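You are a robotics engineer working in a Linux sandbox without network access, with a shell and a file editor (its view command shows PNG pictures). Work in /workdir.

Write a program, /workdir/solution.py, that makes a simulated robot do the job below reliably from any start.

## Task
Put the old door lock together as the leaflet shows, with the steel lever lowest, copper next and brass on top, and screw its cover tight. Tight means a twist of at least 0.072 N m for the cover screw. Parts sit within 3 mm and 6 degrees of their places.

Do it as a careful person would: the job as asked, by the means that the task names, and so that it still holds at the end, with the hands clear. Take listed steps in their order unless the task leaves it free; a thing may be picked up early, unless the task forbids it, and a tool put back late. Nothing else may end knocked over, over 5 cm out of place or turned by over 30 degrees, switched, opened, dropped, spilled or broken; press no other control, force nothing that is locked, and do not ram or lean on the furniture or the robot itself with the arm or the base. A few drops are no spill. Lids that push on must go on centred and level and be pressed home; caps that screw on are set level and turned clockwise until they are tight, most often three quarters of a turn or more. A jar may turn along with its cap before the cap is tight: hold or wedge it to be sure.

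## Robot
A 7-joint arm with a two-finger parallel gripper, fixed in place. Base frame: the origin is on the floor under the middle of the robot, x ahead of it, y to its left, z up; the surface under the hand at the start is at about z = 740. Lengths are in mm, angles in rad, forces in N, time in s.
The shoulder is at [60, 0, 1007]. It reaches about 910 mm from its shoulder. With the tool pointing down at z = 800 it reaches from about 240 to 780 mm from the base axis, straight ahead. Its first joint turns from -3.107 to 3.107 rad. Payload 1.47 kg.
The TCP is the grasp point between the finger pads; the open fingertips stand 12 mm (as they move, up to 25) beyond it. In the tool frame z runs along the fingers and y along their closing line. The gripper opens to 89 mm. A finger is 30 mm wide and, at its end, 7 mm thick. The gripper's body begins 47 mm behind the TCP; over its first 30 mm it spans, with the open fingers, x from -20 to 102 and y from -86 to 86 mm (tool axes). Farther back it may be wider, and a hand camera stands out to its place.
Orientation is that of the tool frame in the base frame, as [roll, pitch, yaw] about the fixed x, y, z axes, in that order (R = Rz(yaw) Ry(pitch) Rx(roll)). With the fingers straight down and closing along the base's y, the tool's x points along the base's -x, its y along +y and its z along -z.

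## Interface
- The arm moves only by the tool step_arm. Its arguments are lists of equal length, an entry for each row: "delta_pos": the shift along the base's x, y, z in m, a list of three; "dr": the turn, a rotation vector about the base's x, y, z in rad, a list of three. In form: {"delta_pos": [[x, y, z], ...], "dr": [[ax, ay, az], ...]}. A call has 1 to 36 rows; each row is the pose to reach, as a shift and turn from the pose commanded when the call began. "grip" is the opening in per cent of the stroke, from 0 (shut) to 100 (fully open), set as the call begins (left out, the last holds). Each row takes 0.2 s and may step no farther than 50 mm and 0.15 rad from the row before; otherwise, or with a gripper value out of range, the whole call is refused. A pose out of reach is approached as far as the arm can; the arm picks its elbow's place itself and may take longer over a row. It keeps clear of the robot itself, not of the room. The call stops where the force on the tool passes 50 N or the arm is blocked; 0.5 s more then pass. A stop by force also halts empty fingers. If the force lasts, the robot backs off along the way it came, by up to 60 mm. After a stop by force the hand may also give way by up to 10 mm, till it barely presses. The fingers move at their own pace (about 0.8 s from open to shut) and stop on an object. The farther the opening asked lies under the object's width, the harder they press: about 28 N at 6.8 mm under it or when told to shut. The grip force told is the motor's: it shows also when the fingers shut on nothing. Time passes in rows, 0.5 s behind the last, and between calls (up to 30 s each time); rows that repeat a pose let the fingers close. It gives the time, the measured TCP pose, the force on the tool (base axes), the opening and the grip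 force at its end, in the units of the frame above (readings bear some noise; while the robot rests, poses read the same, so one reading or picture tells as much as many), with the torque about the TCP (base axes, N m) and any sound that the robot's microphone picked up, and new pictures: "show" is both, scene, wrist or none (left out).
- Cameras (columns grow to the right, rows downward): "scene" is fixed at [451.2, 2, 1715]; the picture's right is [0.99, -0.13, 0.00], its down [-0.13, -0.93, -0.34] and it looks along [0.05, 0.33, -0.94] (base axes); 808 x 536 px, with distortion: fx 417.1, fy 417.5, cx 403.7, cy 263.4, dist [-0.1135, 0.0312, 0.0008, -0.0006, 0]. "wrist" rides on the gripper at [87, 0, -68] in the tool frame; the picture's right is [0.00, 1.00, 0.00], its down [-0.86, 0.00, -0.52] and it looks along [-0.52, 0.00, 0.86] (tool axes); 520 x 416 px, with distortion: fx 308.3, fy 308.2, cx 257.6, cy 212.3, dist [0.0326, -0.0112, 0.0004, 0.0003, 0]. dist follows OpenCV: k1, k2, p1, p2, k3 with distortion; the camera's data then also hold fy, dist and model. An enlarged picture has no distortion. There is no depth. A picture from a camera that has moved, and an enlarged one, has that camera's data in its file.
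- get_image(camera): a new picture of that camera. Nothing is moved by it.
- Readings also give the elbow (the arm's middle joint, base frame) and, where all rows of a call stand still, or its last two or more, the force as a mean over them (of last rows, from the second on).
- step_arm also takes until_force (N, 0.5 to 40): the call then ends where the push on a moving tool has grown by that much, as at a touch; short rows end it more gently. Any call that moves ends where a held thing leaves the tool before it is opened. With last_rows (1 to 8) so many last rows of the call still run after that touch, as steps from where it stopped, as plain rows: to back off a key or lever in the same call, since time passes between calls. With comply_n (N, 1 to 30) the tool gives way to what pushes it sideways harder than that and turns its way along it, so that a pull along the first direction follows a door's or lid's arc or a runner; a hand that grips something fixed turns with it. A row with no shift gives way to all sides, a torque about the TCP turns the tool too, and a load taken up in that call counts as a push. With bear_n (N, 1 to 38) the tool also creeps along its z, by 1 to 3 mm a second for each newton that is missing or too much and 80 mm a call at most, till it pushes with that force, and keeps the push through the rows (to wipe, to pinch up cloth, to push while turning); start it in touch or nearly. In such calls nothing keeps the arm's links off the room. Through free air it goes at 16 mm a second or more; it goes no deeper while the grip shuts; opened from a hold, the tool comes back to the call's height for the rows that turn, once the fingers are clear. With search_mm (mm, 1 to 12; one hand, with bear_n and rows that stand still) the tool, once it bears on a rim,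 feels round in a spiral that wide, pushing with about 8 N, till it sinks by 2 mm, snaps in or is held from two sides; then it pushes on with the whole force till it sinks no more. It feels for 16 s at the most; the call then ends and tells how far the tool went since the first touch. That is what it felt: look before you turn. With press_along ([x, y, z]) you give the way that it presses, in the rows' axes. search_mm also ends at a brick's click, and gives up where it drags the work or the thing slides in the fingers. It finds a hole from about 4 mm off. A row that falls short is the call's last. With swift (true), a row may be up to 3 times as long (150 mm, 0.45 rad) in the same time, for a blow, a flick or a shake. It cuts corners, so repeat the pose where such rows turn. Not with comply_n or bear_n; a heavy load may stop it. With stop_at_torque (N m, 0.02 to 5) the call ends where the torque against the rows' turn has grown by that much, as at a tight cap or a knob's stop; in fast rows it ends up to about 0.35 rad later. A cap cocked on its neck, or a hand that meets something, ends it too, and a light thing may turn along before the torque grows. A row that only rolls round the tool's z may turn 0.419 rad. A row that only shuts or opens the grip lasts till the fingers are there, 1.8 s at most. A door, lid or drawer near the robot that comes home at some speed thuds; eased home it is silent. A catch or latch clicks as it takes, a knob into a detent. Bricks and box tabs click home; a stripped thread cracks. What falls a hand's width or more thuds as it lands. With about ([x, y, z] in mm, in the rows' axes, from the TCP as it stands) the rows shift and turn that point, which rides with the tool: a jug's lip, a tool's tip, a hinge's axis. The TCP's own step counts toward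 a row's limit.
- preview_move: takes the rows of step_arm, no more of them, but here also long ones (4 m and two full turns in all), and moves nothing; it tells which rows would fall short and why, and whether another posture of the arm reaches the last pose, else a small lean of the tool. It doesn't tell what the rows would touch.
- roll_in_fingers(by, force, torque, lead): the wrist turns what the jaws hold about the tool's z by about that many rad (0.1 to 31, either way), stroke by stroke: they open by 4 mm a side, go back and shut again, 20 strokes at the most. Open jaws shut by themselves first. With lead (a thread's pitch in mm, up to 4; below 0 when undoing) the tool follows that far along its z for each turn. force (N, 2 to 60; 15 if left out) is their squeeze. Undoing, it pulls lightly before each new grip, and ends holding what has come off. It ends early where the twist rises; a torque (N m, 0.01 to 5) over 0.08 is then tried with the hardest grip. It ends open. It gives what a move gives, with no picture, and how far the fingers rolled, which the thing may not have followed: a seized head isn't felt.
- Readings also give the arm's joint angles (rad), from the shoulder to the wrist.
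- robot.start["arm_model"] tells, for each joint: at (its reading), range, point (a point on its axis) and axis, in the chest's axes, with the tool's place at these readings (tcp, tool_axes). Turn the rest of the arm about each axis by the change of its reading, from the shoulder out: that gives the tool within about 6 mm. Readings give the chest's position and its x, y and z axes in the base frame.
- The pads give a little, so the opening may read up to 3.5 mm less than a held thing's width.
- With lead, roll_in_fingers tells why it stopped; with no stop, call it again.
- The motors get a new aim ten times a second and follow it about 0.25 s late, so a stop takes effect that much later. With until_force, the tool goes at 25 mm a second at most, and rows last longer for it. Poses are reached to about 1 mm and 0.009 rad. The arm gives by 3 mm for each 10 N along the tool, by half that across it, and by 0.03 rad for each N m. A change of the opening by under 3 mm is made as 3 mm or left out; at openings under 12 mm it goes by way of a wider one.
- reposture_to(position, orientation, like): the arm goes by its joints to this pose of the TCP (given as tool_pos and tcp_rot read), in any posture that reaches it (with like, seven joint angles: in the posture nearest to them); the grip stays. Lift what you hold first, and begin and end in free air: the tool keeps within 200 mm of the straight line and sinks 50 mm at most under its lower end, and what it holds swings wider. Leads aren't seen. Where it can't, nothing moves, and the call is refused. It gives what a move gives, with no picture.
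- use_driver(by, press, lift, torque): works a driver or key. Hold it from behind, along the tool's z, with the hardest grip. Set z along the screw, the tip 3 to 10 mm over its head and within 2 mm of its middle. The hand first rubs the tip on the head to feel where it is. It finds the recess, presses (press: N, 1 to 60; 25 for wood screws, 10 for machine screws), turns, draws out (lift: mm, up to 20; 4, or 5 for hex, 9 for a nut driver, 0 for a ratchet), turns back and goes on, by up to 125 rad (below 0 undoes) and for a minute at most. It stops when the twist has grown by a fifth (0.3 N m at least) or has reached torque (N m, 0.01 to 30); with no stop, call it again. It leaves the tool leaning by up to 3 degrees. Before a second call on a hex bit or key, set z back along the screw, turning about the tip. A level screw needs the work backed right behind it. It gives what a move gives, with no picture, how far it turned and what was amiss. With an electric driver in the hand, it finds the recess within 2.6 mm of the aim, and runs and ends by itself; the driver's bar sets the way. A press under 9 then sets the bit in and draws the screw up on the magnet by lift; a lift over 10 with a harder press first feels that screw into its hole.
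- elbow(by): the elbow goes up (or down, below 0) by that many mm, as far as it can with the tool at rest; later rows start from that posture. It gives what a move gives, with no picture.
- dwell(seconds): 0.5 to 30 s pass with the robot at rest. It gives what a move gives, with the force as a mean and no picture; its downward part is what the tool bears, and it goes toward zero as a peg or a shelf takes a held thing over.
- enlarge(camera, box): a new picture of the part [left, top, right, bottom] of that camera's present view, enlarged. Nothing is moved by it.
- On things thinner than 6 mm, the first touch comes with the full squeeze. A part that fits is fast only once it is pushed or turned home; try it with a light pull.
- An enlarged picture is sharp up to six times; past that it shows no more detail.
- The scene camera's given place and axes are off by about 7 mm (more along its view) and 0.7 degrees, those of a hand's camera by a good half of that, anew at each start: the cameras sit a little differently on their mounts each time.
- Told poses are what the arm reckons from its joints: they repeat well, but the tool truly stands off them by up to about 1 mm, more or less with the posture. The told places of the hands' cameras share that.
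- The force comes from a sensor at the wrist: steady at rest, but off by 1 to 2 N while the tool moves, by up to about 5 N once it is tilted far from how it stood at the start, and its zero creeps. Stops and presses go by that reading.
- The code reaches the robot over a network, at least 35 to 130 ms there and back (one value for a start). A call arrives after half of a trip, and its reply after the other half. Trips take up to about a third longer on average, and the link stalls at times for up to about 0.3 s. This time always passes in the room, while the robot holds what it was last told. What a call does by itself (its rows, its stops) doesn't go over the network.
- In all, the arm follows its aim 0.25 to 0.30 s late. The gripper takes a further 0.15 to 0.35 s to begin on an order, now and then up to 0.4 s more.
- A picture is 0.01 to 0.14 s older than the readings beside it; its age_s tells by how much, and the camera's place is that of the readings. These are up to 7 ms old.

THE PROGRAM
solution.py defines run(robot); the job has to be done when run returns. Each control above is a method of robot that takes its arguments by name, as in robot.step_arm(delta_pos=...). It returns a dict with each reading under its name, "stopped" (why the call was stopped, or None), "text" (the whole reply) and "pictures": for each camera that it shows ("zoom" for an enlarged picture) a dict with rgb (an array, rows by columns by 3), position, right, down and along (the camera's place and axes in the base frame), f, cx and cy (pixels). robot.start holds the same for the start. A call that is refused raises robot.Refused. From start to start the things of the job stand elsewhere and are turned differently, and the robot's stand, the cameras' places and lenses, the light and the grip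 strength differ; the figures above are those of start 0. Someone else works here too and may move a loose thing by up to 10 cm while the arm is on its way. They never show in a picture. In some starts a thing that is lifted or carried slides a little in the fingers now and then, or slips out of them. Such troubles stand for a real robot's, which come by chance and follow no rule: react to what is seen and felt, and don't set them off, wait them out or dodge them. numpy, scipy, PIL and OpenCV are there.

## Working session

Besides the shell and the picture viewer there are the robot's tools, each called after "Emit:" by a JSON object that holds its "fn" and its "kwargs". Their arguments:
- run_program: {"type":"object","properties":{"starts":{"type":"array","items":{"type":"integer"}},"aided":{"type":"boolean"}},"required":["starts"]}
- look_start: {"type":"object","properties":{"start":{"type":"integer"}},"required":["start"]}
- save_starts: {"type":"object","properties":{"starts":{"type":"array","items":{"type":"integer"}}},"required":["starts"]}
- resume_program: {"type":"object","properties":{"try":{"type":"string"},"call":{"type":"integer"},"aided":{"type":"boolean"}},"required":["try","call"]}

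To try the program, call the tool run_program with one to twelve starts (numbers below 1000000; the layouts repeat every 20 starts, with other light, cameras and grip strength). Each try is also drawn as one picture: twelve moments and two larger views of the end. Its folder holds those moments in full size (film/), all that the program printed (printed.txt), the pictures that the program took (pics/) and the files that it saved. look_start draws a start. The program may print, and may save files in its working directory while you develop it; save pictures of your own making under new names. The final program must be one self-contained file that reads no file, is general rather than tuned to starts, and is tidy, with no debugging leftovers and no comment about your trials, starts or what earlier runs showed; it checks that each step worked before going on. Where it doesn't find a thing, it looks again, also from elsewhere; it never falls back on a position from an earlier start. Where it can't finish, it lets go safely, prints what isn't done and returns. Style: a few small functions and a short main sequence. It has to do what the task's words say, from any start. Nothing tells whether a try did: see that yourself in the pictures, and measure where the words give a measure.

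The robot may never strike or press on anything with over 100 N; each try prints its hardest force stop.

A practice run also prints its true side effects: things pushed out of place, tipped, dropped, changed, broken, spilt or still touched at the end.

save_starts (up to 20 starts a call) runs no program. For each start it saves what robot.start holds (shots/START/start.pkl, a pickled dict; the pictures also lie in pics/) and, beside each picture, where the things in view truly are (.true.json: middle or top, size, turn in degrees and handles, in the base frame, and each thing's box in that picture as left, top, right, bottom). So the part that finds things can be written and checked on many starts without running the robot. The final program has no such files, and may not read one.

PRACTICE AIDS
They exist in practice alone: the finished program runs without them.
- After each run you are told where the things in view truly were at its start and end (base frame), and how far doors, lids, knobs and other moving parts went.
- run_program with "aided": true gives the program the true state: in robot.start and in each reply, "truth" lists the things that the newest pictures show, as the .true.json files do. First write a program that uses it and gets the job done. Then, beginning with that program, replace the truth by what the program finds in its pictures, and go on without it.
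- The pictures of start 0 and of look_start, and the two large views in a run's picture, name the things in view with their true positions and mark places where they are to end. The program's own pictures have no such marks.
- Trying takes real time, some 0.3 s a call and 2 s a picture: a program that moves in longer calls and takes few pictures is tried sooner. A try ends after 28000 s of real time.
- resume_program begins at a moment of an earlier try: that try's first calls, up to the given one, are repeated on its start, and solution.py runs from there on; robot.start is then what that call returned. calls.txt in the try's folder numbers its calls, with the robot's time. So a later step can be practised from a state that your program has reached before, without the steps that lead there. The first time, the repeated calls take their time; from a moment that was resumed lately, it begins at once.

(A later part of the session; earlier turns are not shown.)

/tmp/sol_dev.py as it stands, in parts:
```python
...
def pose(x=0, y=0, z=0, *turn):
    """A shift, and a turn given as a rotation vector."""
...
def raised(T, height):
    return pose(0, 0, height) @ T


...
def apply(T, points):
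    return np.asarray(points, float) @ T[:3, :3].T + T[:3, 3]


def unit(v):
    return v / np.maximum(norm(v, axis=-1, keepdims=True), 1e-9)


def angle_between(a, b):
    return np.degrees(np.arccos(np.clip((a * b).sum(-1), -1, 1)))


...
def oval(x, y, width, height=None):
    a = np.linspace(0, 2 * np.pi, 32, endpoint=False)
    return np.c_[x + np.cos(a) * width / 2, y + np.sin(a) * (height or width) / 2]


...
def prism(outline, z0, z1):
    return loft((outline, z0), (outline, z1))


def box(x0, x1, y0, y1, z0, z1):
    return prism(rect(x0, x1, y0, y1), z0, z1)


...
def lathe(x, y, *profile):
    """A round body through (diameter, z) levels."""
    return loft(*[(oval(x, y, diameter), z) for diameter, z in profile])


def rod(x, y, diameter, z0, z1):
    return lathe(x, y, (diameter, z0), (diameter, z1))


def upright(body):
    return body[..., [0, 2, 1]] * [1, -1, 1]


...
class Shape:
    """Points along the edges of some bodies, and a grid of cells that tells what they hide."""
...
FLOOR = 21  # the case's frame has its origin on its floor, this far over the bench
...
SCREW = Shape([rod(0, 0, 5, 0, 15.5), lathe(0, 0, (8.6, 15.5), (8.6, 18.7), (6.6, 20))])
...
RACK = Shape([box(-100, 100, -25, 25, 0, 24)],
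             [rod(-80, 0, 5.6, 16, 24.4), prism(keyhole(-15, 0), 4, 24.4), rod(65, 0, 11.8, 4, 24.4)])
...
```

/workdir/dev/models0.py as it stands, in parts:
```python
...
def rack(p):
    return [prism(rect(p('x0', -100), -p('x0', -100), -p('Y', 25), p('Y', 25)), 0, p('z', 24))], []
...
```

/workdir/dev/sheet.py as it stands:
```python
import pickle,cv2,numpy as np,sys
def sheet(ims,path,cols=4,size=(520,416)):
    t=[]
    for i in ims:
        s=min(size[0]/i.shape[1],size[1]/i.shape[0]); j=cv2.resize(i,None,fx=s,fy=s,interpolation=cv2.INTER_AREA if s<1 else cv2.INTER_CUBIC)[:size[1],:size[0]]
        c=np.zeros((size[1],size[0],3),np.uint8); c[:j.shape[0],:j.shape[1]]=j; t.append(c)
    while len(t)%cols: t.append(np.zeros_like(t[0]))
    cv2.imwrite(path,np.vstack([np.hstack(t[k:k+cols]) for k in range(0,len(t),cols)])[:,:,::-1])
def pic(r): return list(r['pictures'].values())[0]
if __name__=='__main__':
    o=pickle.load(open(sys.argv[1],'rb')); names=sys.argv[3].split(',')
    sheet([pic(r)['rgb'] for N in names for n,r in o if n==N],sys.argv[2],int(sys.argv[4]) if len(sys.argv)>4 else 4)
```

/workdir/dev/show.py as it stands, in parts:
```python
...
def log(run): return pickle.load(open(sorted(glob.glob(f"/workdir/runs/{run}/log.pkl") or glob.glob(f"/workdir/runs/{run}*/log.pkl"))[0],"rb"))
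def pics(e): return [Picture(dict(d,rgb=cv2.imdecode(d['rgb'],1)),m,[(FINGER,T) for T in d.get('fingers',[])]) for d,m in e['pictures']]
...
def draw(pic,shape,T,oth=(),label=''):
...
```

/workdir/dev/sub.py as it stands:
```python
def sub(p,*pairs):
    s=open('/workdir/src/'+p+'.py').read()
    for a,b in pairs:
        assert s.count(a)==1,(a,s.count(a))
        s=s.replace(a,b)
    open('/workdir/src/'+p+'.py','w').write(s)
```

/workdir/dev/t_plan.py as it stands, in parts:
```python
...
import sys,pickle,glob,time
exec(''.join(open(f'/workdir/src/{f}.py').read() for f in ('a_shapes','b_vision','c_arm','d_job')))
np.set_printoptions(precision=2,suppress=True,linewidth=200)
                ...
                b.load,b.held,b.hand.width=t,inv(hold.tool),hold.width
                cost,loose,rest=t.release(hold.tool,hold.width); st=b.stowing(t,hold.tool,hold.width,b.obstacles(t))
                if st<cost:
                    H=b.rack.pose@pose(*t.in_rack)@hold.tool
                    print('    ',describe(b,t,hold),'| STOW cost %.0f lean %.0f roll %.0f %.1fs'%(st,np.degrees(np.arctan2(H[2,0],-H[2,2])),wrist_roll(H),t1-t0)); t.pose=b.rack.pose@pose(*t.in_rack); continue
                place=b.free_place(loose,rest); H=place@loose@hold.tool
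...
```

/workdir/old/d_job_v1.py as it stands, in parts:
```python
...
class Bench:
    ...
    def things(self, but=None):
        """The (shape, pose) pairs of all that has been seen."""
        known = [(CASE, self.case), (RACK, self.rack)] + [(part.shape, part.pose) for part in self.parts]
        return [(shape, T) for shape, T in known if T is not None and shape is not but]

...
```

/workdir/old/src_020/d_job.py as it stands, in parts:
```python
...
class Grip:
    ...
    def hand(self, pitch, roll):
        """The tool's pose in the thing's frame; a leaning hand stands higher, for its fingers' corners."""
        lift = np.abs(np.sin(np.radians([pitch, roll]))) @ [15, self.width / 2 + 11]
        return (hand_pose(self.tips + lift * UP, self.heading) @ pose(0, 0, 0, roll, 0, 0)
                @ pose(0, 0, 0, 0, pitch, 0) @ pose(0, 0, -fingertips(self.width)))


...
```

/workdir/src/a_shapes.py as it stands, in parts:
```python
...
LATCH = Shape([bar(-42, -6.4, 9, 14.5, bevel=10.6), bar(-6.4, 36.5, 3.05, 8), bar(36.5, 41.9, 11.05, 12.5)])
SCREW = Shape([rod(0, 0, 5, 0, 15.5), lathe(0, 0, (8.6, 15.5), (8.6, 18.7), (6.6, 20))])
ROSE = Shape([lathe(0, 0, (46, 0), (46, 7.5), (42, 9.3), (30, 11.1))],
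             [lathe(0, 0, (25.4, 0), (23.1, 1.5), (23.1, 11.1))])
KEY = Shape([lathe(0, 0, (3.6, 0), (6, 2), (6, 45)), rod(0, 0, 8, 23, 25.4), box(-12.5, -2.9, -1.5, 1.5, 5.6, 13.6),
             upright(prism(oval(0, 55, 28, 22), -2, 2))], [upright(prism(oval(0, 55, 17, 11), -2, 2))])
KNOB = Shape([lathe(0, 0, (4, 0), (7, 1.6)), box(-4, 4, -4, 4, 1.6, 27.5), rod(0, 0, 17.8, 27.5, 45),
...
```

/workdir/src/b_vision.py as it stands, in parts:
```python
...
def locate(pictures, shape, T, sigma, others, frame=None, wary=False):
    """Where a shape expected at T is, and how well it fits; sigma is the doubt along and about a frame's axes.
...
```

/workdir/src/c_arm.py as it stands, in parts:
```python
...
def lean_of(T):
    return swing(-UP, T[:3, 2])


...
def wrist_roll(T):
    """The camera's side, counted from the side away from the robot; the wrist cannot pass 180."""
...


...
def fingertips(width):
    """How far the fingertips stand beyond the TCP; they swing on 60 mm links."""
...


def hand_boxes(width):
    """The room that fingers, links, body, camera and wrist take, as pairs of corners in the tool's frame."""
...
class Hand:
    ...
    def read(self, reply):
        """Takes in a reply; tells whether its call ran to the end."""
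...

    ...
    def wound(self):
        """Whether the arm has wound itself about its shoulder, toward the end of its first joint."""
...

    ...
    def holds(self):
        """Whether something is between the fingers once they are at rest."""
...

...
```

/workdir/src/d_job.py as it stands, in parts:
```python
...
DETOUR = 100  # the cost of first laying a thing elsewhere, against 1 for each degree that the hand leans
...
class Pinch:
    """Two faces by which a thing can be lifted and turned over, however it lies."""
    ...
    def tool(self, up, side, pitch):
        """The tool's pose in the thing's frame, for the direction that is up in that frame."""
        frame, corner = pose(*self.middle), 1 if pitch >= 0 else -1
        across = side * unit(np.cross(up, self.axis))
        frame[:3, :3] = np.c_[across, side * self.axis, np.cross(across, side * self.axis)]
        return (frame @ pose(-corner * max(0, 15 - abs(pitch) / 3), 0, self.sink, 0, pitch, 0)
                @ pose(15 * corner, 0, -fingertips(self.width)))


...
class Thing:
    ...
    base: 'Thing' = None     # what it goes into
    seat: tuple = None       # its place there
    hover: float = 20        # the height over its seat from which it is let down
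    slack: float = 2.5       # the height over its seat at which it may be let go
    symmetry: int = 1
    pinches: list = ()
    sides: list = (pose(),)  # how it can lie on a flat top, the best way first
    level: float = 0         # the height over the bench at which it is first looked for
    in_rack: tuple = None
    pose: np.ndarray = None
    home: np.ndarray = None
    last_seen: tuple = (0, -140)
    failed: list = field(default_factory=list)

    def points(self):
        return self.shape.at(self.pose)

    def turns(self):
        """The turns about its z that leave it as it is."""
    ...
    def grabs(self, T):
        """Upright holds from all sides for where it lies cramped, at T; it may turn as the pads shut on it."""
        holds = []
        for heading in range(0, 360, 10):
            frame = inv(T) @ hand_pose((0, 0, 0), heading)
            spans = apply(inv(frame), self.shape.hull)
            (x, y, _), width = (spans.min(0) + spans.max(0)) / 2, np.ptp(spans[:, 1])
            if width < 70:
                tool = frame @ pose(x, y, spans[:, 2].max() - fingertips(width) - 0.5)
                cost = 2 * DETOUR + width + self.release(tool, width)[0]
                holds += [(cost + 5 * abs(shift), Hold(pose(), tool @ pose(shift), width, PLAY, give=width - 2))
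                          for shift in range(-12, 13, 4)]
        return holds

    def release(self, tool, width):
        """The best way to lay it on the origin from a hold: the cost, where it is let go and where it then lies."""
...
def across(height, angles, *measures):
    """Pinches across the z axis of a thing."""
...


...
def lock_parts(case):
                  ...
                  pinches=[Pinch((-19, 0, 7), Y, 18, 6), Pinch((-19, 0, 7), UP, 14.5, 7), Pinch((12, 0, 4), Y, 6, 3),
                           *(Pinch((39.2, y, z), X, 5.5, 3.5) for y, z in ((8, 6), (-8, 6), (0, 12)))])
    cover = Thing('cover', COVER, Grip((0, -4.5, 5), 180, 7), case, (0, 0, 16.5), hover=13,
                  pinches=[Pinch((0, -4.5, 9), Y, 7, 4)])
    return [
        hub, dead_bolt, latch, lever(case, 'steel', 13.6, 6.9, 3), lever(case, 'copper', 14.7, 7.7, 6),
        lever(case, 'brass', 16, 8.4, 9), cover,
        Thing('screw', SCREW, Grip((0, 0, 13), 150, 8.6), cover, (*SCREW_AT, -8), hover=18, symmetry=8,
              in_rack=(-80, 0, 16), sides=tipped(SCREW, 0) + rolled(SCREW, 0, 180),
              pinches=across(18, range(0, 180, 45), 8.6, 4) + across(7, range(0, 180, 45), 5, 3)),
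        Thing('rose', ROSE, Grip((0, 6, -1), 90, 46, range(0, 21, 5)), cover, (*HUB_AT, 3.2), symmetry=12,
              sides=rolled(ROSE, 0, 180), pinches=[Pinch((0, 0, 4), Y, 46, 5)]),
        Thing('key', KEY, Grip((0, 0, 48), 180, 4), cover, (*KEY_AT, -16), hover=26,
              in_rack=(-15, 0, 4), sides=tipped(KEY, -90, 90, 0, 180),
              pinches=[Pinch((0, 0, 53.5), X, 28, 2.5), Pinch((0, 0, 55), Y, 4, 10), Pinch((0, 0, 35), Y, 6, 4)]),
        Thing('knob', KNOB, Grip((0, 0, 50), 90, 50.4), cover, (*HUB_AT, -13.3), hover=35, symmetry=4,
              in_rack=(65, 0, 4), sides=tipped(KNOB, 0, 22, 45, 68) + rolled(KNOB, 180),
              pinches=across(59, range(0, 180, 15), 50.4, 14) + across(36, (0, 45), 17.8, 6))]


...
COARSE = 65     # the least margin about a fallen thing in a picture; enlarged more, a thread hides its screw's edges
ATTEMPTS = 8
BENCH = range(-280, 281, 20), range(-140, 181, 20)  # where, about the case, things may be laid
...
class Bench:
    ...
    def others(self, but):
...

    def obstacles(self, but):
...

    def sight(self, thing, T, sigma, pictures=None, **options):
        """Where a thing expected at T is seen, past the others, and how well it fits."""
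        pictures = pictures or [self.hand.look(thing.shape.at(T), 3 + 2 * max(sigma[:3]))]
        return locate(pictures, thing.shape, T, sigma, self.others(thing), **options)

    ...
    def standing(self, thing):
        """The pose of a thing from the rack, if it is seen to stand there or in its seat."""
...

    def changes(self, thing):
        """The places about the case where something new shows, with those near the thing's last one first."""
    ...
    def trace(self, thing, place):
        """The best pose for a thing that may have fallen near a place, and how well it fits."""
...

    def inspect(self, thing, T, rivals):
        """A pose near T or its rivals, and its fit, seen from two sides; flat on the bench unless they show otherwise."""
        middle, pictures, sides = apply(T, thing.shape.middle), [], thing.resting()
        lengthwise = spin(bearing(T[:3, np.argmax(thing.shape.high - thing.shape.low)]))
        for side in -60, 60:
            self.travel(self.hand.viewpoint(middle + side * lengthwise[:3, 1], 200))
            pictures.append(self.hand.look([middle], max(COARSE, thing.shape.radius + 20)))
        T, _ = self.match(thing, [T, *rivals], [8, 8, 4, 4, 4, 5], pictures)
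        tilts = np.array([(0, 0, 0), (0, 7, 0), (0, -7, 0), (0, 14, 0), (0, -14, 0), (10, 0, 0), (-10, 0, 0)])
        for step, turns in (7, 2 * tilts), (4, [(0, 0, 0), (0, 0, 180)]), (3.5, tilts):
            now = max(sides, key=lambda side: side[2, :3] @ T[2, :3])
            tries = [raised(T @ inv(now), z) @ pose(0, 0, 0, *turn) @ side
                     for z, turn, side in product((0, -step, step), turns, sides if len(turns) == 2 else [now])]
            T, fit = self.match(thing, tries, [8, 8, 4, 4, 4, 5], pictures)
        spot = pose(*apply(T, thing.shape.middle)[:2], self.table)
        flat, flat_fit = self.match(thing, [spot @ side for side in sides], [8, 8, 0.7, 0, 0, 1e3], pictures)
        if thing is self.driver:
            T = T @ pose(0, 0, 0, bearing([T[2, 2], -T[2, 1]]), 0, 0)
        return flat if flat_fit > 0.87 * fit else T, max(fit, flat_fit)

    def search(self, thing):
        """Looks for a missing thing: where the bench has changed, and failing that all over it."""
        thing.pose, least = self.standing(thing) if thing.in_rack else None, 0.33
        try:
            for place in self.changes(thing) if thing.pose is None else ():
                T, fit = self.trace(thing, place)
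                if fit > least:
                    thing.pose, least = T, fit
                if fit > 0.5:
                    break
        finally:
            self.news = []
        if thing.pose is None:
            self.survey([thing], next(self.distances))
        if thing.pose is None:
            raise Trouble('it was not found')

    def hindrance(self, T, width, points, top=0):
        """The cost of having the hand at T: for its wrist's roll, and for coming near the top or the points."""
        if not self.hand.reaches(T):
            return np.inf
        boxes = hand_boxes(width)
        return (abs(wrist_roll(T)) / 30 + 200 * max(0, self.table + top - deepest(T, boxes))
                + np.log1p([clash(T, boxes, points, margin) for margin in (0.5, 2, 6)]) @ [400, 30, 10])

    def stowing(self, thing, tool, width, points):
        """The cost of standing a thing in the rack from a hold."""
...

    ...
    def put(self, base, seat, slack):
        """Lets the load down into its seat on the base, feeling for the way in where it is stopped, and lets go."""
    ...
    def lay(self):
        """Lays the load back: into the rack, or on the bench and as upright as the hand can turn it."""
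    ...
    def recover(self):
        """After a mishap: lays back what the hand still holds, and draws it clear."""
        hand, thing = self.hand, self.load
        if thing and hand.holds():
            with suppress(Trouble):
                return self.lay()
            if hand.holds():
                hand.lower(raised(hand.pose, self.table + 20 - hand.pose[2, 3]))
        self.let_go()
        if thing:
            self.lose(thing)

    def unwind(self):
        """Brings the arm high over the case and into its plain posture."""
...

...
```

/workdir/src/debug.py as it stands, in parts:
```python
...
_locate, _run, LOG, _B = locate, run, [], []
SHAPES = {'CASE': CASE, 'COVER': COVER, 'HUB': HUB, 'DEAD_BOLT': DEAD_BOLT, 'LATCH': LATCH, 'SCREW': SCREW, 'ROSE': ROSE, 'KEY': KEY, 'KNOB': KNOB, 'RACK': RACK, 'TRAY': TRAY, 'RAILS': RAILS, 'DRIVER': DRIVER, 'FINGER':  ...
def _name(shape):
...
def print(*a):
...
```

```bash
cd /workdir/dev; cp -r ../src ../old/src_027; cat > /tmp/e.py <<'E'
from sub import sub
sub('a_shapes',
("SCREW = Shape([rod(0, 0, 5, 0, 15.5), lathe(0, 0, (8.6, 15.5), (8.6, 18.7), (6.6, 20))])",
 "SCREW = Shape([lathe(0, 0, (2.6, 0), (3.8, 0.7), (3.8, 15.5)), lathe(0, 0, (8.6, 15.5), (8.6, 18.7), (6.6, 20))])"),
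("""KEY = Shape([lathe(0, 0, (3.6, 0), (6, 2), (6, 45)), rod(0, 0, 8, 23, 25.4), box(-12.5, -2.9, -1.5, 1.5, 5.6, 13.6),
             upright(prism(oval(0, 55, 28, 22), -2, 2))], [upright(prism(oval(0, 55, 17, 11), -2, 2))])""",
"""KEY = Shape([lathe(0, 0, (3.6, -0.8), (5.8, 1.2), (5.8, 45)), rod(0, 0, 8, 23, 25.5),
             box(-12, -2.8, -1.3, 1.3, 3.9, 12.7), upright(prism(oval(0, 55, 27.8, 22), -2, 2))],
            [upright(prism(oval(0, 56, 17.5, 11), -2, 2))])"""))
sub('d_job',
("""        return (frame @ pose(-corner * max(0, 15 - abs(pitch) / 3), 0, self.sink, 0, pitch, 0)
                @ pose(15 * corner, 0, -fingertips(self.width)))""",
"""        past = np.clip(15 - abs(pitch) / 3, 0, 25 * self.sink / max(abs(pitch), 1))
        return (frame @ pose(-corner * past, 0, self.sink, 0, pitch, 0)
                @ pose(15 * corner, 0, -fingertips(self.width)))"""),
("cost = 2 * DETOUR + width + self.release(tool, width)[0]","cost = 6 * DETOUR + width + self.release(tool, width)[0]"),
("across(7, range(0, 180, 45), 5, 3))","across(7, range(0, 180, 45), 4, 2.5))"),
("pinches=[Pinch((0, 0, 53.5), X, 28, 2.5), Pinch((0, 0, 55), Y, 4, 10), Pinch((0, 0, 35), Y, 6, 4)]),",
 "pinches=[Pinch((0, 0, 55), X, 28, 2.5), Pinch((0, 0, 55), Y, 4, 10), *across(35, (0, 90), 6, 3.5)]),"),
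("""        spot = pose(*apply(T, thing.shape.middle)[:2], self.table)
        flat, flat_fit""","""        spot = pose(*self.top_under(thing, apply(T, thing.shape.middle)))
        flat, flat_fit"""),
("flat on the bench unless they show otherwise","lying flat unless they show otherwise"),
("flat if flat_fit > 0.87 * fit else T","flat if flat_fit > 0.85 * fit else T"),
("""    def inspect(self, thing, T, rivals):""","""    def top_under(self, thing, point):
        \"\"\"Where the way straight down from a point meets the bench or one of the other things.\"\"\"
        way = np.linspace([*point[:2], self.table], point, 300)
        solid = np.any([shape.holds(apply(inv(T), way)) for shape, T in self.others(thing)], axis=0)
        return way[max(np.flatnonzero(solid), default=0)]

    def inspect(self, thing, T, rivals):"""),
("""        thing.pose, least = self.standing(thing) if thing.in_rack else None, 0.33
        try:
            for place in self.changes(thing) if thing.pose is None else ():
                T, fit = self.trace(thing, place)
                if fit > least:
                    thing.pose, least = T, fit
                if fit > 0.5:
                    break
""","""        thing.pose, least = self.standing(thing) if thing.in_rack else None, 0.28
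        try:
            for place in self.changes(thing) if thing.pose is None else ():
                T, fit = self.trace(thing, place)
                if fit > least:
                    thing.pose, least = T, fit
                least += 0.04
                if thing.pose is not None and least > 0.52:
                    break
"""),
("""        boxes = hand_boxes(width)
        return (abs(wrist_roll(T)) / 30 + 200""","""        boxes, outward = hand_boxes(width), 90 - angle_between(T[:3, 2], unit(T[:3, 3] * (X + Y)))
        return (abs(wrist_roll(T)) / 30 + 2 * max(0, outward - 30) + 200"""),
("for its wrist's roll, and for coming near","for twisting or stretching its wrist, and for coming near"),
("""            with suppress(Trouble):
                return self.lay()
""","""            with suppress(Trouble):
                if hand.wound():
                    self.unwind()
                return self.lay()
"""),
("ATTEMPTS = 8","ATTEMPTS = 12"))
E
PYTHONPATH=. python3 /tmp/e.py; python3 t_plan.py 0 screw key; python3 t_plan.py 1 screw key | tail -n +13;  python3 t_plan.py 2 key | tail -n +13
```

```text
screwdriver at home: WORK w32 play 9 tip [148.   0.  -1.] pitch 52 roll 101 0.0s
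hub at home: WORK w22 play 9 tip [0. 2. 5.] pitch 0 roll -148 0.0s
dead bolt at home: WORK w20 play 9 tip [ 3.  0. -1.] pitch 0 roll 75 0.0s
latch bolt at home: pinch w5.5 play 9 tip [39.  1. 15.] pitch 54 roll -6 0.2s
steel lever at home: WORK w25.6 play 9 tip [-25.  -1.  -2.] pitch 0 roll 70 0.0s
copper lever at home: WORK w26.7 play 9 tip [-25.  -1.  -2.] pitch 0 roll 72 0.0s
brass lever at home: WORK w28 play 9 tip [-25.  -2.  -2.] pitch 0 roll 68 0.0s
cover at home: WORK w7 play 9 tip [ 0. -4.  5.] pitch 0 roll 118 0.0s
screw at home: WORK w8.6 play 9 tip [ 0.  0. 13.] pitch 0 roll -58 0.0s
rose at home: WORK w46 play 9 tip [ 0.  6. -1.] pitch 0 roll -13 0.0s
key at home: WORK w4 play 9 tip [ 0.  0. 48.] pitch 0 roll 113 0.0s
knob at home: WORK w50.4 play 9 tip [ 0.  0. 50.] pitch 0 roll 29 0.0s
screw side 0 [-0.99  0.    0.16]
     pinch w8.6 play 9 tip [ 4.  0. 17.] pitch -0 roll 134 | cost 250 tilt 81 fall -0 lean -0 rest 81 at [160. -20.] -40 1.2s 3.7s
     pinch w8.6 play 9 tip [-10.   0.  13.] pitch 63 roll 72 | STOW cost 65 lean -18 roll 106 1.1s
     WORK w8.6 play 9 tip [ 0.  0. 13.] pitch 0 roll -58
screw side 1 [0. 0. 1.]
     WORK w8.6 play 9 tip [ 0.  0. 13.] pitch 0 roll -72
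screw side 2 [ 0.  0. -1.]
     pinch w4 play 9 tip [0. 0. 9.] pitch 0 roll 145 | cost 332 tilt 120 fall 2 lean 60 rest 81 at [240. -60.] 0 3.2s 5.7s
     pinch w8.6 play 9 tip [-10.   0.  13.] pitch 63 roll 120 | STOW cost 65 lean -18 roll 106 1.2s
     WORK w8.6 play 9 tip [ 0.  0. 13.] pitch 0 roll -58
key side 0 [ 0.01 -1.   -0.05]
     pinch w6 play 9 tip [-0. -6. 44.] pitch 36 roll -89 | cost 261 tilt 93 fall -0 lean 36 rest 93 at [220. -80.] 20 0.3s 8.7s
     pinch w28 play 9 tip [ 0. -9. 46.] pitch 54 roll -135 | STOW cost 93 lean -39 roll -157 0.2s
     WORK w4 play 9 tip [ 0.  0. 48.] pitch 0 roll 113
key side 1 [ 0.01  1.   -0.05]
     pinch w6 play 9 tip [ 0.  7. 24.] pitch 45 roll 19 | cost 580 tilt 15 fall 41 lean -63 rest 93 at [220. -40.] -120 0.2s 5.0s
     pinch w28 play 9 tip [  0. -11.  48.] pitch 63 roll 89 | STOW cost 65 lean -30 roll -157 0.2s
     WORK w4 play 9 tip [ 0.  0. 48.] pitch 0 roll 113
key side 2 [-0.98  0.    0.2 ]
     pinch w4 play 9 tip [ 7.  0. 51.] pitch -9 roll -124 | STOW cost 141 lean 69 roll -69 0.3s
     WORK w4 play 9 tip [ 0.  0. 48.] pitch 0 roll 113
key side 3 [ 1.   -0.    0.04]
     pinch w4 play 9 tip [ 4.  0. 48.] pitch 63 roll -59 | STOW cost 52 lean -25 roll -66 0.2s
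     WORK w4 play 9 tip [ 0.  0. 48.] pitch 0 roll 113
screw side 0 [-0.99  0.    0.16]
     pinch w8.6 play 9 tip [-4.  0.  9.] pitch -27 roll 89 | cost 258 tilt 81 fall 0 lean -27 rest 81 at [160. -20.] -40 1.5s 3.2s
     pinch w8.6 play 9 tip [-10.   0.  13.] pitch 63 roll 72 | STOW cost 65 lean -18 roll 106 1.1s
     WORK w8.6 play 9 tip [ 0.  0. 13.] pitch 0 roll -58
screw side 1 [0. 0. 1.]
     WORK w8.6 play 9 tip [ 0.  0. 13.] pitch 0 roll 38
screw side 2 [ 0.  0. -1.]
     pinch w4 play 9 tip [-0. -0. 10.] pitch 0 roll 137 | cost 332 tilt 120 fall 2 lean 60 rest 81 at [260. -60.] -80 3.8s 14.0s
     pinch w8.6 play 9 tip [-10.   0.  13.] pitch 63 roll -61 | STOW cost 65 lean -18 roll 106 1.2s
     WORK w8.6 play 9 tip [ 0.  0. 13.] pitch 0 roll -58
key side 0 [ 0.01 -1.   -0.05]
     pinch w28 play 9 tip [ 0. -2. 44.] pitch -18 roll -112 | STOW cost 215 lean 75 roll 24 0.2s
     WORK w4 play 9 tip [ 0.  0. 48.] pitch 0 roll 113
key side 1 [ 0.01  1.   -0.05]
     pinch w6 play 9 tip [ 0.  8. 45.] pitch 45 roll 18 | cost 563 tilt 162 fall 39 lean -60 rest 93 at [260. -80.] 80 0.2s 8.5s
     pinch w28 play 9 tip [  0. -11.  48.] pitch 63 roll -73 | STOW cost 65 lean -30 roll -157 0.2s
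     WORK w4 play 9 tip [ 0.  0. 48.] pitch 0 roll 113
key side 2 [-0.98  0.    0.2 ]
     pinch w6 play 9 tip [ 0.  0. 30.] pitch -9 roll 58 | STOW cost 460 lean 69 roll -69 0.3s
     WORK w4 play 9 tip [ 0.  0. 48.] pitch 0 roll 113
key side 3 [ 1.   -0.    0.04]
     pinch w4 play 9 tip [-10.   0.  55.] pitch 0 roll -156 | cost 578 tilt 88 fall 0 lean -0 rest 88 at [220. 140.] 0 0.3s 4.3s
     pinch w4 play 9 tip [ 4.  0. 48.] pitch 63 roll -73 | STOW cost 52 lean -25 roll -66 0.3s
     WORK w4 play 9 tip [ 0.  0. 48.] pitch 0 roll 113
key side 0 [ 0.01 -1.   -0.05]
     pinch w6 play 9 tip [-0. -4. 45.] pitch 27 roll -0 | cost 259 tilt 93 fall 0 lean 27 rest 93 at [220. -80.] 20 0.2s 10.6s
     pinch w28 play 9 tip [ 0. -9. 46.] pitch 54 roll -135 | STOW cost 93 lean -39 roll -157 0.2s
     WORK w4 play 9 tip [ 0.  0. 48.] pitch 0 roll 113
key side 1 [ 0.01  1.   -0.05]
     pinch w6 play 9 tip [ 0.  8. 45.] pitch 45 roll 13 | cost 563 tilt 162 fall 39 lean -60 rest 93 at [260. -80.] 80 0.2s 8.8s
     pinch w28 play 9 tip [  0. -11.  48.] pitch 63 roll -73 | STOW cost 65 lean -30 roll -157 0.2s
     WORK w4 play 9 tip [ 0.  0. 48.] pitch 0 roll 113
key side 2 [-0.98  0.    0.2 ]
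     pinch w4 play 9 tip [-1.  0. 46.] pitch 36 roll 19 | STOW cost 88 lean -42 roll 111 0.2s
     WORK w4 play 9 tip [ 0.  0. 48.] pitch 0 roll 113
key side 3 [ 1.   -0.    0.04]
     pinch w6 play 9 tip [-3.  0. 35.] pitch -0 roll 119 | cost 578 tilt 88 fall 0 lean 0 rest 88 at [220. 140.] 0 0.2s 2.8s
     pinch w4 play 9 tip [ 4.  0. 48.] pitch 63 roll -73 | STOW cost 52 lean -25 roll -66 0.2s
     WORK w4 play 9 tip [ 0.  0. 48.] pitch 0 roll 113
```

```bash
cd /workdir/dev; cat > t_regress2.py <<'E'
from show import *
import collections
for name in 'SCREW','KEY':
    rows=[]
    for s in range(40,52):
        L=log(f'024_start{s}')
        for n,e in enumerate(L):
            if e['shape']==name and e['fit']>.3 and max(e['sigma'])<7 and not e['wary']:
                S=globals()[name]
                T,f=locate(pics(e),S,e['T'],e['sigma'],others(e),e['frame'])
                d=(inv(e['R'])@T)
                rows.append((tuple(np.round(e['sigma'],1)),e['fit'],f,*d[:3,3],*apply(d,(0,0,S.high[2]))-(0,0,S.high[2])))
    g=collections.defaultdict(list)
    for r in rows: g[r[0]].append(r[1:])
    for k,v in g.items():
        v=np.array(v); print(name,np.array(k),len(v),'fit',v[:,:2].mean(0),'min',v[:,:2].min(0),'tip',v[:,2:5].mean(0),'max',abs(v[:,2:5]).max(0),'top',v[:,5:].mean(0),abs(v[:,5:]).max(0))
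E
timeout 550 python3 t_regress2.py
```

```text
SCREW [3.  3.  0.5 0.  0.2 3. ] 15 fit [0.6  0.57] min [0.35 0.29] tip [ 0.   -0.08 -0.56] max [0.57 0.58 8.92] top [-0.   -0.05 -0.56] [0.64 0.58 8.92]
SCREW [1.  1.  0.5 0.  0.2 1. ] 12 fit [0.66 0.61] min [0.42 0.26] tip [ 0.02  0.06 -0.01] max [0.19 0.45 0.11] top [ 0.02  0.06 -0.01] [0.19 0.45 0.11]
SCREW [1.  0.8 0.5 0.7 1.2 1.2] 91 fit [0.66 0.57] min [0.5  0.46] tip [-0.08  0.17 -0.02] max [0.8  0.76 0.15] top [-0.04  0.14 -0.02] [0.66 0.72 0.15]
SCREW [4 1 4 1 6 2] 35 fit [0.68 0.62] min [0.54 0.51] tip [-0.82  0.59  0.02] max [2.03 1.09 2.52] top [ 0.1   0.04 -0.02] [1.98 0.8  2.57]
SCREW [2 3 3 6 2 2] 35 fit [0.69 0.6 ] min [0.58 0.52] tip [-0.25  0.28 -0.02] max [1.15 1.77 0.98] top [-0.13  0.09 -0.04] [0.73 0.85 0.99]
SCREW [1 1 1 1 1 2] 20 fit [0.73 0.72] min [0.67 0.68] tip [0.02 0.01 0.02] max [0.22 0.11 0.22] top [0.02 0.01 0.02] [0.22 0.15 0.22]
SCREW [0.5 0.5 0.  0.  0.  0. ] 10 fit [0.67 0.66] min [0.64 0.62] tip [ 0.02 -0.04  0.  ] max [0.04 0.12 0.  ] top [ 0.02 -0.04  0.  ] [0.04 0.12 0.  ]
SCREW [0.7 0.7 0.4 0.1 0.1 0.3] 22 fit [0.66 0.66] min [0.58 0.58] tip [-0. -0. -0.] max [0.02 0.02 0.  ] top [-0. -0. -0.] [0.02 0.02 0.  ]
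KEY [3.  3.  0.5 0.  0.2 3. ] 10 fit [0.66 0.63] min [0.58 0.53] tip [ 0.19 -0.   -0.02] max [4.12 0.06 0.09] top [ 0.18 -0.   -0.02] [4.13 0.06 0.09]
KEY [1.  1.  0.5 0.  0.2 1. ] 10 fit [0.65 0.64] min [0.54 0.52] tip [-0.15 -0.01 -0.02] max [0.88 0.13 0.11] top [-0.15 -0.01 -0.02] [0.88 0.13 0.11]
KEY [1.  0.8 0.5 0.7 1.2 1.2] 62 fit [0.65 0.59] min [0.44 0.4 ] tip [-0.05 -0.    0.02] max [0.17 0.1  0.04] top [-0.05 -0.01  0.02] [0.1  0.17 0.04]
KEY [4 1 4 1 6 2] 21 fit [0.66 0.59] min [0.46 0.41] tip [-0.31 -0.01  0.53] max [0.6  0.11 0.9 ] top [-0.58  0.01  0.53] [1.08 0.27 0.9 ]
KEY [2 3 3 6 2 2] 21 fit [0.67 0.61] min [0.49 0.47] tip [-0.17 -0.07  0.26] max [0.98 0.38 1.96] top [-0.22  0.15  0.26] [0.39 0.81 1.95]
KEY [1 1 1 1 1 2] 10 fit [0.71 0.69] min [0.62 0.61] tip [ 0.01  0.02 -0.05] max [0.18 0.25 0.3 ] top [-0.07  0.01 -0.05] [0.21 0.08 0.31]
```

```bash
cd /workdir/dev; cat > t_cmp.py <<'E'
from show import *
OLD={'SCREW':Shape([rod(0, 0, 5, 0, 15.5), lathe(0, 0, (8.6, 15.5), (8.6, 18.7), (6.6, 20))]),
'KEY':Shape([lathe(0, 0, (3.6, 0), (6, 2), (6, 45)), rod(0, 0, 8, 23, 25.4), box(-12.5, -2.9, -1.5, 1.5, 5.6, 13.6),upright(prism(oval(0, 55, 28, 22), -2, 2))], [upright(prism(oval(0, 55, 17, 11), -2, 2))])}
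ims=[]
for name,s,sig in ('SCREW',41,.8),('SCREW',44,1),('KEY',41,.8),('KEY',44,1),('SCREW',47,.8),('KEY',47,.8):
    L=log(f'024_start{s}'); e=next(e for e in L if e['shape']==name and e['sigma'][1]==sig and e['sigma'][0]==1)
    for S in OLD[name],globals()[name]:
        T,f=locate(pics(e),S,e['T'],e['sigma'],others(e),e['frame']); ims.append(draw(pics(e)[0],S,T,others(e),f'{s} {f:.2f}'))
sheet(ims,'/workdir/pics/a.png',4,(500,400))
E
python3 t_cmp.py
```

```text
(no output)
```

View /workdir/pics/a.png

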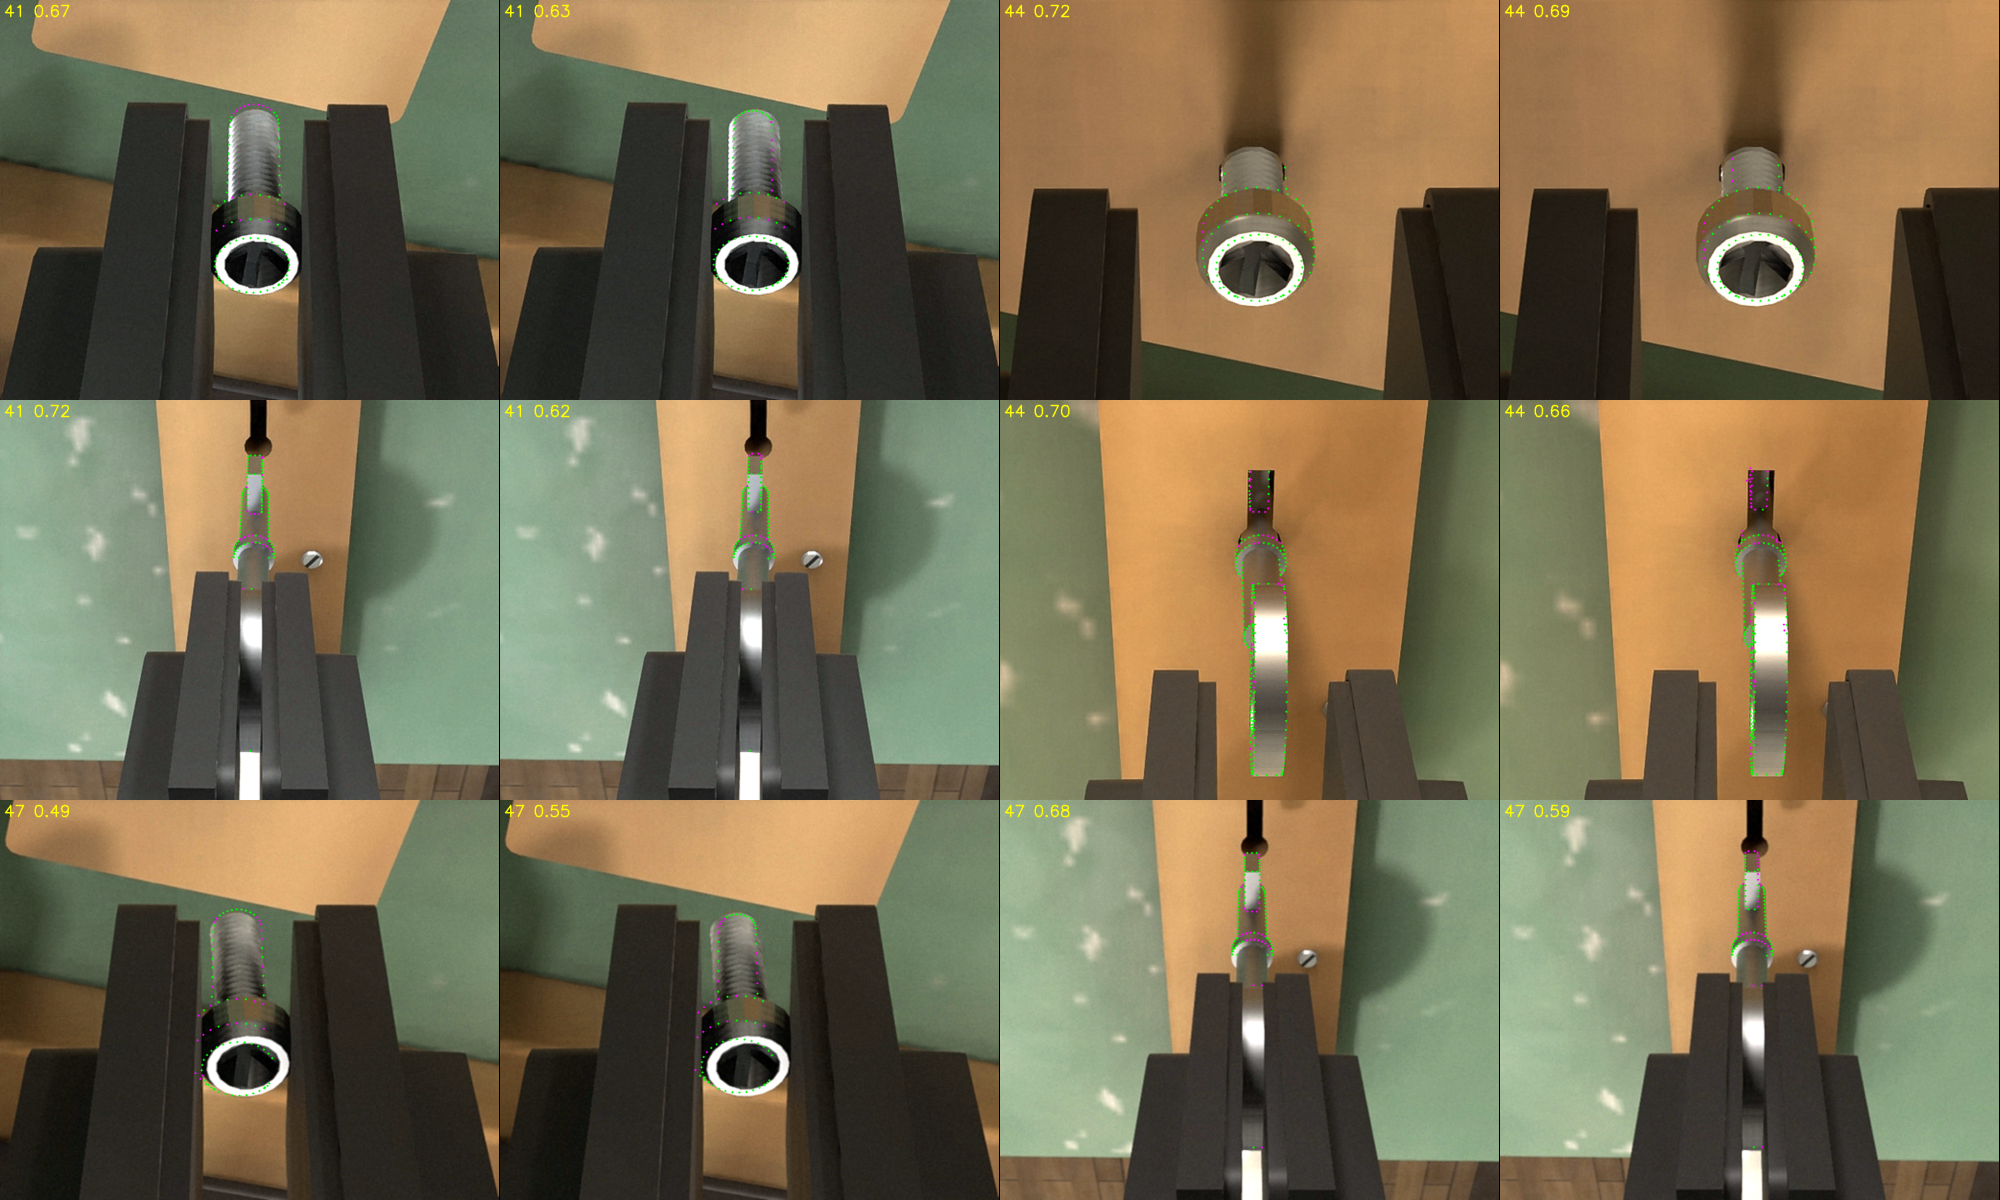

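```bash
cd /workdir/dev; cat > /tmp/e.py <<'E'
from sub import sub
sub('a_shapes',
("SCREW = Shape([lathe(0, 0, (2.6, 0), (3.8, 0.7), (3.8, 15.5)), lathe(0, 0, (8.6, 15.5), (8.6, 18.7), (6.6, 20))])",
 """SCREW, SCREW_CORE = (Shape([lathe(0, 0, (shank - 1.2, 0), (shank, 0.7), (shank, 15.5)),
                            lathe(0, 0, (8.6, 15.5), (8.6, 18.7), (6.6, 20))]) for shank in (5, 3.8))"""),
("(5.8, 1.2), (5.8, 45)","(6, 1.2), (6, 45)"),("-2.8, -1.3, 1.3,","-2.9, -1.5, 1.5,"))
sub('d_job',
("""    in_rack: tuple = None
""","""    in_rack: tuple = None
    blurred: Shape = None    # how it looks in a coarse picture, if that differs
"""),
("""        return locate(pictures, thing.shape, T, sigma, self.others(thing), **options)""",
"""        blurred = thing.blurred and pictures[0].f < 5 * norm((pictures[0].camera - T)[:3, 3])
        return locate(pictures, thing.blurred if blurred else thing.shape, T, sigma, self.others(thing), **options)"""),
("in_rack=(-80, 0, 16), sides=","in_rack=(-80, 0, 16), blurred=SCREW_CORE, sides="),
("across(7, range(0, 180, 45), 4, 2.5))","across(7, range(0, 180, 45), 5, 2.5))"))
sub('debug',("'SCREW': SCREW,","'SCREW': SCREW, 'SCREW_CORE': SCREW_CORE,"))
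E
PYTHONPATH=. python3 /tmp/e.py; timeout 550 python3 t_regress2.py
```

```text
SCREW [3.  3.  0.5 0.  0.2 3. ] 15 fit [0.6  0.59] min [0.35 0.34] tip [-0.01 -0.03 -0.21] max [0.06 0.57 3.35] top [-0.   -0.03 -0.21] [0.06 0.57 3.35]
SCREW [1.  1.  0.5 0.  0.2 1. ] 12 fit [0.66 0.64] min [0.42 0.34] tip [ 0.    0.01 -0.01] max [0.07 0.07 0.17] top [ 0.    0.01 -0.01] [0.07 0.07 0.17]
SCREW [1.  0.8 0.5 0.7 1.2 1.2] 91 fit [0.66 0.64] min [0.5  0.49] tip [-0.19  0.11 -0.01] max [0.37 0.34 0.1 ] top [-0.11  0.06 -0.01] [0.4  0.35 0.1 ]
SCREW [4 1 4 1 6 2] 35 fit [0.68 0.67] min [0.54 0.55] tip [-0.32  0.18 -0.2 ] max [1.46 0.76 3.28] top [ 0.17 -0.11 -0.21] [2.23 1.21 3.3 ]
SCREW [2 3 3 6 2 2] 35 fit [0.69 0.67] min [0.58 0.57] tip [-0.31  0.15 -0.02] max [0.68 1.49 0.66] top [-0.14  0.02 -0.03] [0.58 0.75 0.67]
SCREW [1 1 1 1 1 2] 20 fit [0.73 0.72] min [0.67 0.68] tip [0.02 0.01 0.02] max [0.22 0.11 0.22] top [0.02 0.01 0.02] [0.22 0.15 0.22]
SCREW [0.5 0.5 0.  0.  0.  0. ] 10 fit [0.67 0.66] min [0.64 0.63] tip [ 0.01 -0.01  0.  ] max [0.04 0.08 0.  ] top [ 0.01 -0.01  0.  ] [0.04 0.08 0.  ]
SCREW [0.7 0.7 0.4 0.1 0.1 0.3] 22 fit [0.66 0.66] min [0.58 0.58] tip [-0. -0. -0.] max [0.02 0.02 0.  ] top [-0. -0. -0.] [0.02 0.02 0.  ]
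KEY [3.  3.  0.5 0.  0.2 3. ] 10 fit [0.66 0.65] min [0.58 0.54] tip [ 0.09 -0.01 -0.03] max [2.76 0.04 0.09] top [ 0.08 -0.01 -0.03] [2.77 0.04 0.09]
KEY [1.  1.  0.5 0.  0.2 1. ] 10 fit [0.65 0.65] min [0.54 0.54] tip [-0.02 -0.01 -0.01] max [0.16 0.13 0.1 ] top [-0.02 -0.01 -0.01] [0.17 0.13 0.1 ]
KEY [1.  0.8 0.5 0.7 1.2 1.2] 62 fit [0.65 0.65] min [0.44 0.45] tip [ 0.07  0.   -0.01] max [0.17 0.04 0.03] top [-0.07 -0.01 -0.01] [0.11 0.15 0.03]
KEY [4 1 4 1 6 2] 21 fit [0.66 0.65] min [0.46 0.46] tip [0.15 0.01 0.03] max [0.75 0.04 0.77] top [-0.3  -0.02  0.03] [0.9  0.16 0.77]
KEY [2 3 3 6 2 2] 21 fit [0.67 0.66] min [0.49 0.48] tip [ 0.1  -0.03 -0.03] max [0.68 0.22 0.81] top [-0.12  0.13 -0.03] [0.35 0.8  0.81]
KEY [1 1 1 1 1 2] 10 fit [0.71 0.71] min [0.62 0.63] tip [ 0.05  0.   -0.06] max [0.21 0.03 0.3 ] top [-0.06  0.01 -0.06] [0.17 0.06 0.3 ]
```

```bash
cd /workdir/dev; cat > /tmp/e.py <<'E'
from sub import sub
sub('a_shapes',
("""SCREW, SCREW_CORE = (Shape([lathe(0, 0, (shank - 1.2, 0), (shank, 0.7), (shank, 15.5)),
                            lathe(0, 0, (8.6, 15.5), (8.6, 18.7), (6.6, 20))]) for shank in (5, 3.8))""",
"""SCREW, SCREW_CORE = (Shape([rod(0, 0, shank, 0, 15.5), lathe(0, 0, (8.6, 15.5), (8.6, 18.7), (6.6, 20))])
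                     for shank in (5, 3.8))"""))
sub('d_job',
('''        """The cost of standing a thing in the rack from a hold."""
        if not thing.in_rack:
            return np.inf
        T = self.rack.pose @ pose(*thing.in_rack) @ tool
        return 2 * norm(lean_of(T)) + self.hindrance(raised(T, 2), width + 5, points, RACK.high[2])
''','''        """The cost of standing a thing from a hold in the rack or else in its seat; that base, and the place on it."""
        options = [(np.inf, None, None)]
        for cost, base, seat, top in (0, self.rack, thing.in_rack, 25), (60, thing.base, thing.seat, FLOOR + 21):
            if thing.in_rack:
                T = base.pose @ pose(*seat) @ tool
                cost += 2 * norm(lean_of(T)) + self.hindrance(raised(T, 2), width + 5, points, top)
                options.append((cost, base, pose(*seat)))
        return min(options, key=lambda option: option[0])
'''),
("self.stowing(thing, tool, width, points))","self.stowing(thing, tool, width, points)[0])"),
("""        if self.stowing(thing, inv(self.held), hand.width, self.obstacles(thing)) < cost:
            thing.pose = self.put(self.rack, pose(*thing.in_rack), slack=5.5)
""","""        stowing, base, seat = self.stowing(thing, inv(self.held), hand.width, self.obstacles(thing))
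        if stowing < cost:
            thing.pose = self.put(base, seat, slack=5.5)
"""),
("Lays the load back: into the rack, or","Lays the load back: into its hole, or"))
E
PYTHONPATH=. python3 /tmp/e.py
python3 - <<'E'
s=open('t_plan.py').read()
s=s.replace("st=b.stowing(t,hold.tool,hold.width,b.obstacles(t))","st,bs,se=b.stowing(t,hold.tool,hold.width,b.obstacles(t))").replace("H=b.rack.pose@pose(*t.in_rack)@hold.tool","H=bs.pose@se@hold.tool").replace("'| STOW cost","bs.name+'| STOW cost").replace("t.pose=b.rack.pose@pose(*t.in_rack); continue","t.pose=bs.pose@se; continue")
open('t_plan.py','w').write(s)
E
for k in 0 1 2; do python3 t_plan.py $k screw key | tail -n +13 > /tmp/p$k.txt & done; wait; cat /tmp/p[012].txt | grep -v WORK; nproc
```

```text
screw side 0 [-0.99  0.    0.11]
     pinch w8.6 play 9 tip [-0. -4. 18.] pitch -0 roll 134 | cost 250 tilt 83 fall 0 lean -0 rest 83 at [160. -20.] 40 2.9s 7.7s
     pinch w8.6 play 9 tip [-10.   0.  12.] pitch 63 roll 61 rack| STOW cost 70 lean -20 roll 106 4.9s
screw side 1 [0. 0. 1.]
screw side 2 [ 0.  0. -1.]
     pinch w5 play 9 tip [-0.  0.  9.] pitch 0 roll 145 | cost 327 tilt 126 fall 0 lean 54 rest 83 at [260. -60.] 0 8.1s 14.4s
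     pinch w8.6 play 9 tip [-10.   0.  12.] pitch 63 roll -62 rack| STOW cost 70 lean -20 roll 106 3.2s
key side 0 [ 0.01 -1.   -0.05]
     pinch w6 play 9 tip [-0. -6. 44.] pitch 36 roll -89 | cost 261 tilt 93 fall -0 lean 36 rest 93 at [220. -80.] 20 0.6s 14.9s
     pinch w28 play 9 tip [ 0. -9. 46.] pitch 54 roll -135 rack| STOW cost 93 lean -39 roll -157 0.2s
key side 1 [ 0.01  1.   -0.05]
     pinch w6 play 9 tip [ 0.  7. 24.] pitch 45 roll 19 | cost 580 tilt 15 fall 41 lean -63 rest 93 at [220. -40.] -120 0.2s 6.2s
     pinch w28 play 9 tip [  0. -11.  48.] pitch 63 roll 89 rack| STOW cost 65 lean -30 roll -157 0.3s
key side 2 [-0.98  0.    0.2 ]
     pinch w4 play 9 tip [ 7.  0. 51.] pitch -9 roll -124 rack| STOW cost 141 lean 69 roll -69 0.5s
key side 3 [ 1.   -0.    0.04]
     pinch w4 play 9 tip [ 4.  0. 48.] pitch 63 roll -59 rack| STOW cost 52 lean -25 roll -66 0.3s
screw side 0 [-0.99  0.    0.11]
     pinch w8.6 play 9 tip [-4.  0.  9.] pitch -27 roll 89 | cost 258 tilt 83 fall -0 lean -27 rest 83 at [160. -20.] -40 4.0s 8.5s
     pinch w8.6 play 9 tip [-10.   0.  12.] pitch 63 roll 72 rack| STOW cost 70 lean -20 roll 106 4.4s
screw side 1 [0. 0. 1.]
screw side 2 [ 0.  0. -1.]
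     pinch w5 play 9 tip [ 0.  0. 10.] pitch 0 roll 137 | cost 327 tilt 126 fall 0 lean 54 rest 83 at [220. -60.] 0 7.0s 11.5s
     pinch w8.6 play 9 tip [-10.   0.  12.] pitch 63 roll 119 rack| STOW cost 70 lean -20 roll 106 3.3s
key side 0 [ 0.01 -1.   -0.05]
     pinch w28 play 9 tip [ 0. -2. 44.] pitch -18 roll -112 rack| STOW cost 215 lean 75 roll 24 0.5s
key side 1 [ 0.01  1.   -0.05]
     pinch w6 play 9 tip [ 0.  8. 45.] pitch 45 roll 18 | cost 563 tilt 162 fall 39 lean -60 rest 93 at [260. -80.] 80 0.5s 14.8s
     pinch w28 play 9 tip [  0. -11.  48.] pitch 63 roll -73 rack| STOW cost 65 lean -30 roll -157 0.5s
key side 2 [-0.98  0.    0.2 ]
     pinch w6 play 9 tip [ 0.  0. 30.] pitch -9 roll 58 cover| STOW cost 247 lean 69 roll -88 0.6s
key side 3 [ 1.   -0.    0.04]
     pinch w6 play 9 tip [ 9.  0. 27.] pitch 54 roll 24 cover| STOW cost 158 lean -34 roll -83 0.7s
screw side 0 [-0.99  0.    0.11]
     pinch w8.6 play 9 tip [-2.  0. 28.] pitch 27 roll -0 | cost 258 tilt 83 fall -0 lean 27 rest 83 at [160. -20.] -40 3.9s 8.8s
     pinch w8.6 play 9 tip [-10.   0.  12.] pitch 63 roll 72 rack| STOW cost 70 lean -20 roll 106 4.2s
screw side 1 [0. 0. 1.]
screw side 2 [ 0.  0. -1.]
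     pinch w5 play 9 tip [0. 0. 9.] pitch 0 roll -71 | cost 327 tilt 126 fall 0 lean 54 rest 83 at [220. -60.] 0 7.5s 10.7s
     pinch w8.6 play 9 tip [-10.   0.  12.] pitch 63 roll 119 rack| STOW cost 70 lean -20 roll 106 3.2s
key side 0 [ 0.01 -1.   -0.05]
     pinch w6 play 9 tip [-0. -1. 26.] pitch 18 roll 119 | cost 256 tilt 93 fall 0 lean 18 rest 93 at [220. -40.] -120 0.4s 14.2s
     pinch w28 play 9 tip [  0. -11.  48.] pitch 63 roll 89 rack| STOW cost 65 lean -30 roll -157 0.5s
key side 1 [ 0.01  1.   -0.05]
     pinch w28 play 9 tip [ 0. 11. 48.] pitch 63 roll -61 cover| STOW cost 120 lean -30 roll 4 0.5s
key side 2 [-0.98  0.    0.2 ]
     pinch w4 play 9 tip [-1.  0. 46.] pitch 36 roll -13 rack| STOW cost 88 lean -42 roll 111 0.6s
key side 3 [ 1.   -0.    0.04]
     pinch w6 play 9 tip [-3.  0. 35.] pitch 0 roll 153 | cost 578 tilt 88 fall 0 lean 0 rest 88 at [220. 140.] 0 0.6s 3.6s
     pinch w4 play 9 tip [ 4.  0. 48.] pitch 63 roll -73 rack| STOW cost 52 lean -25 roll -66 0.4s
2
```

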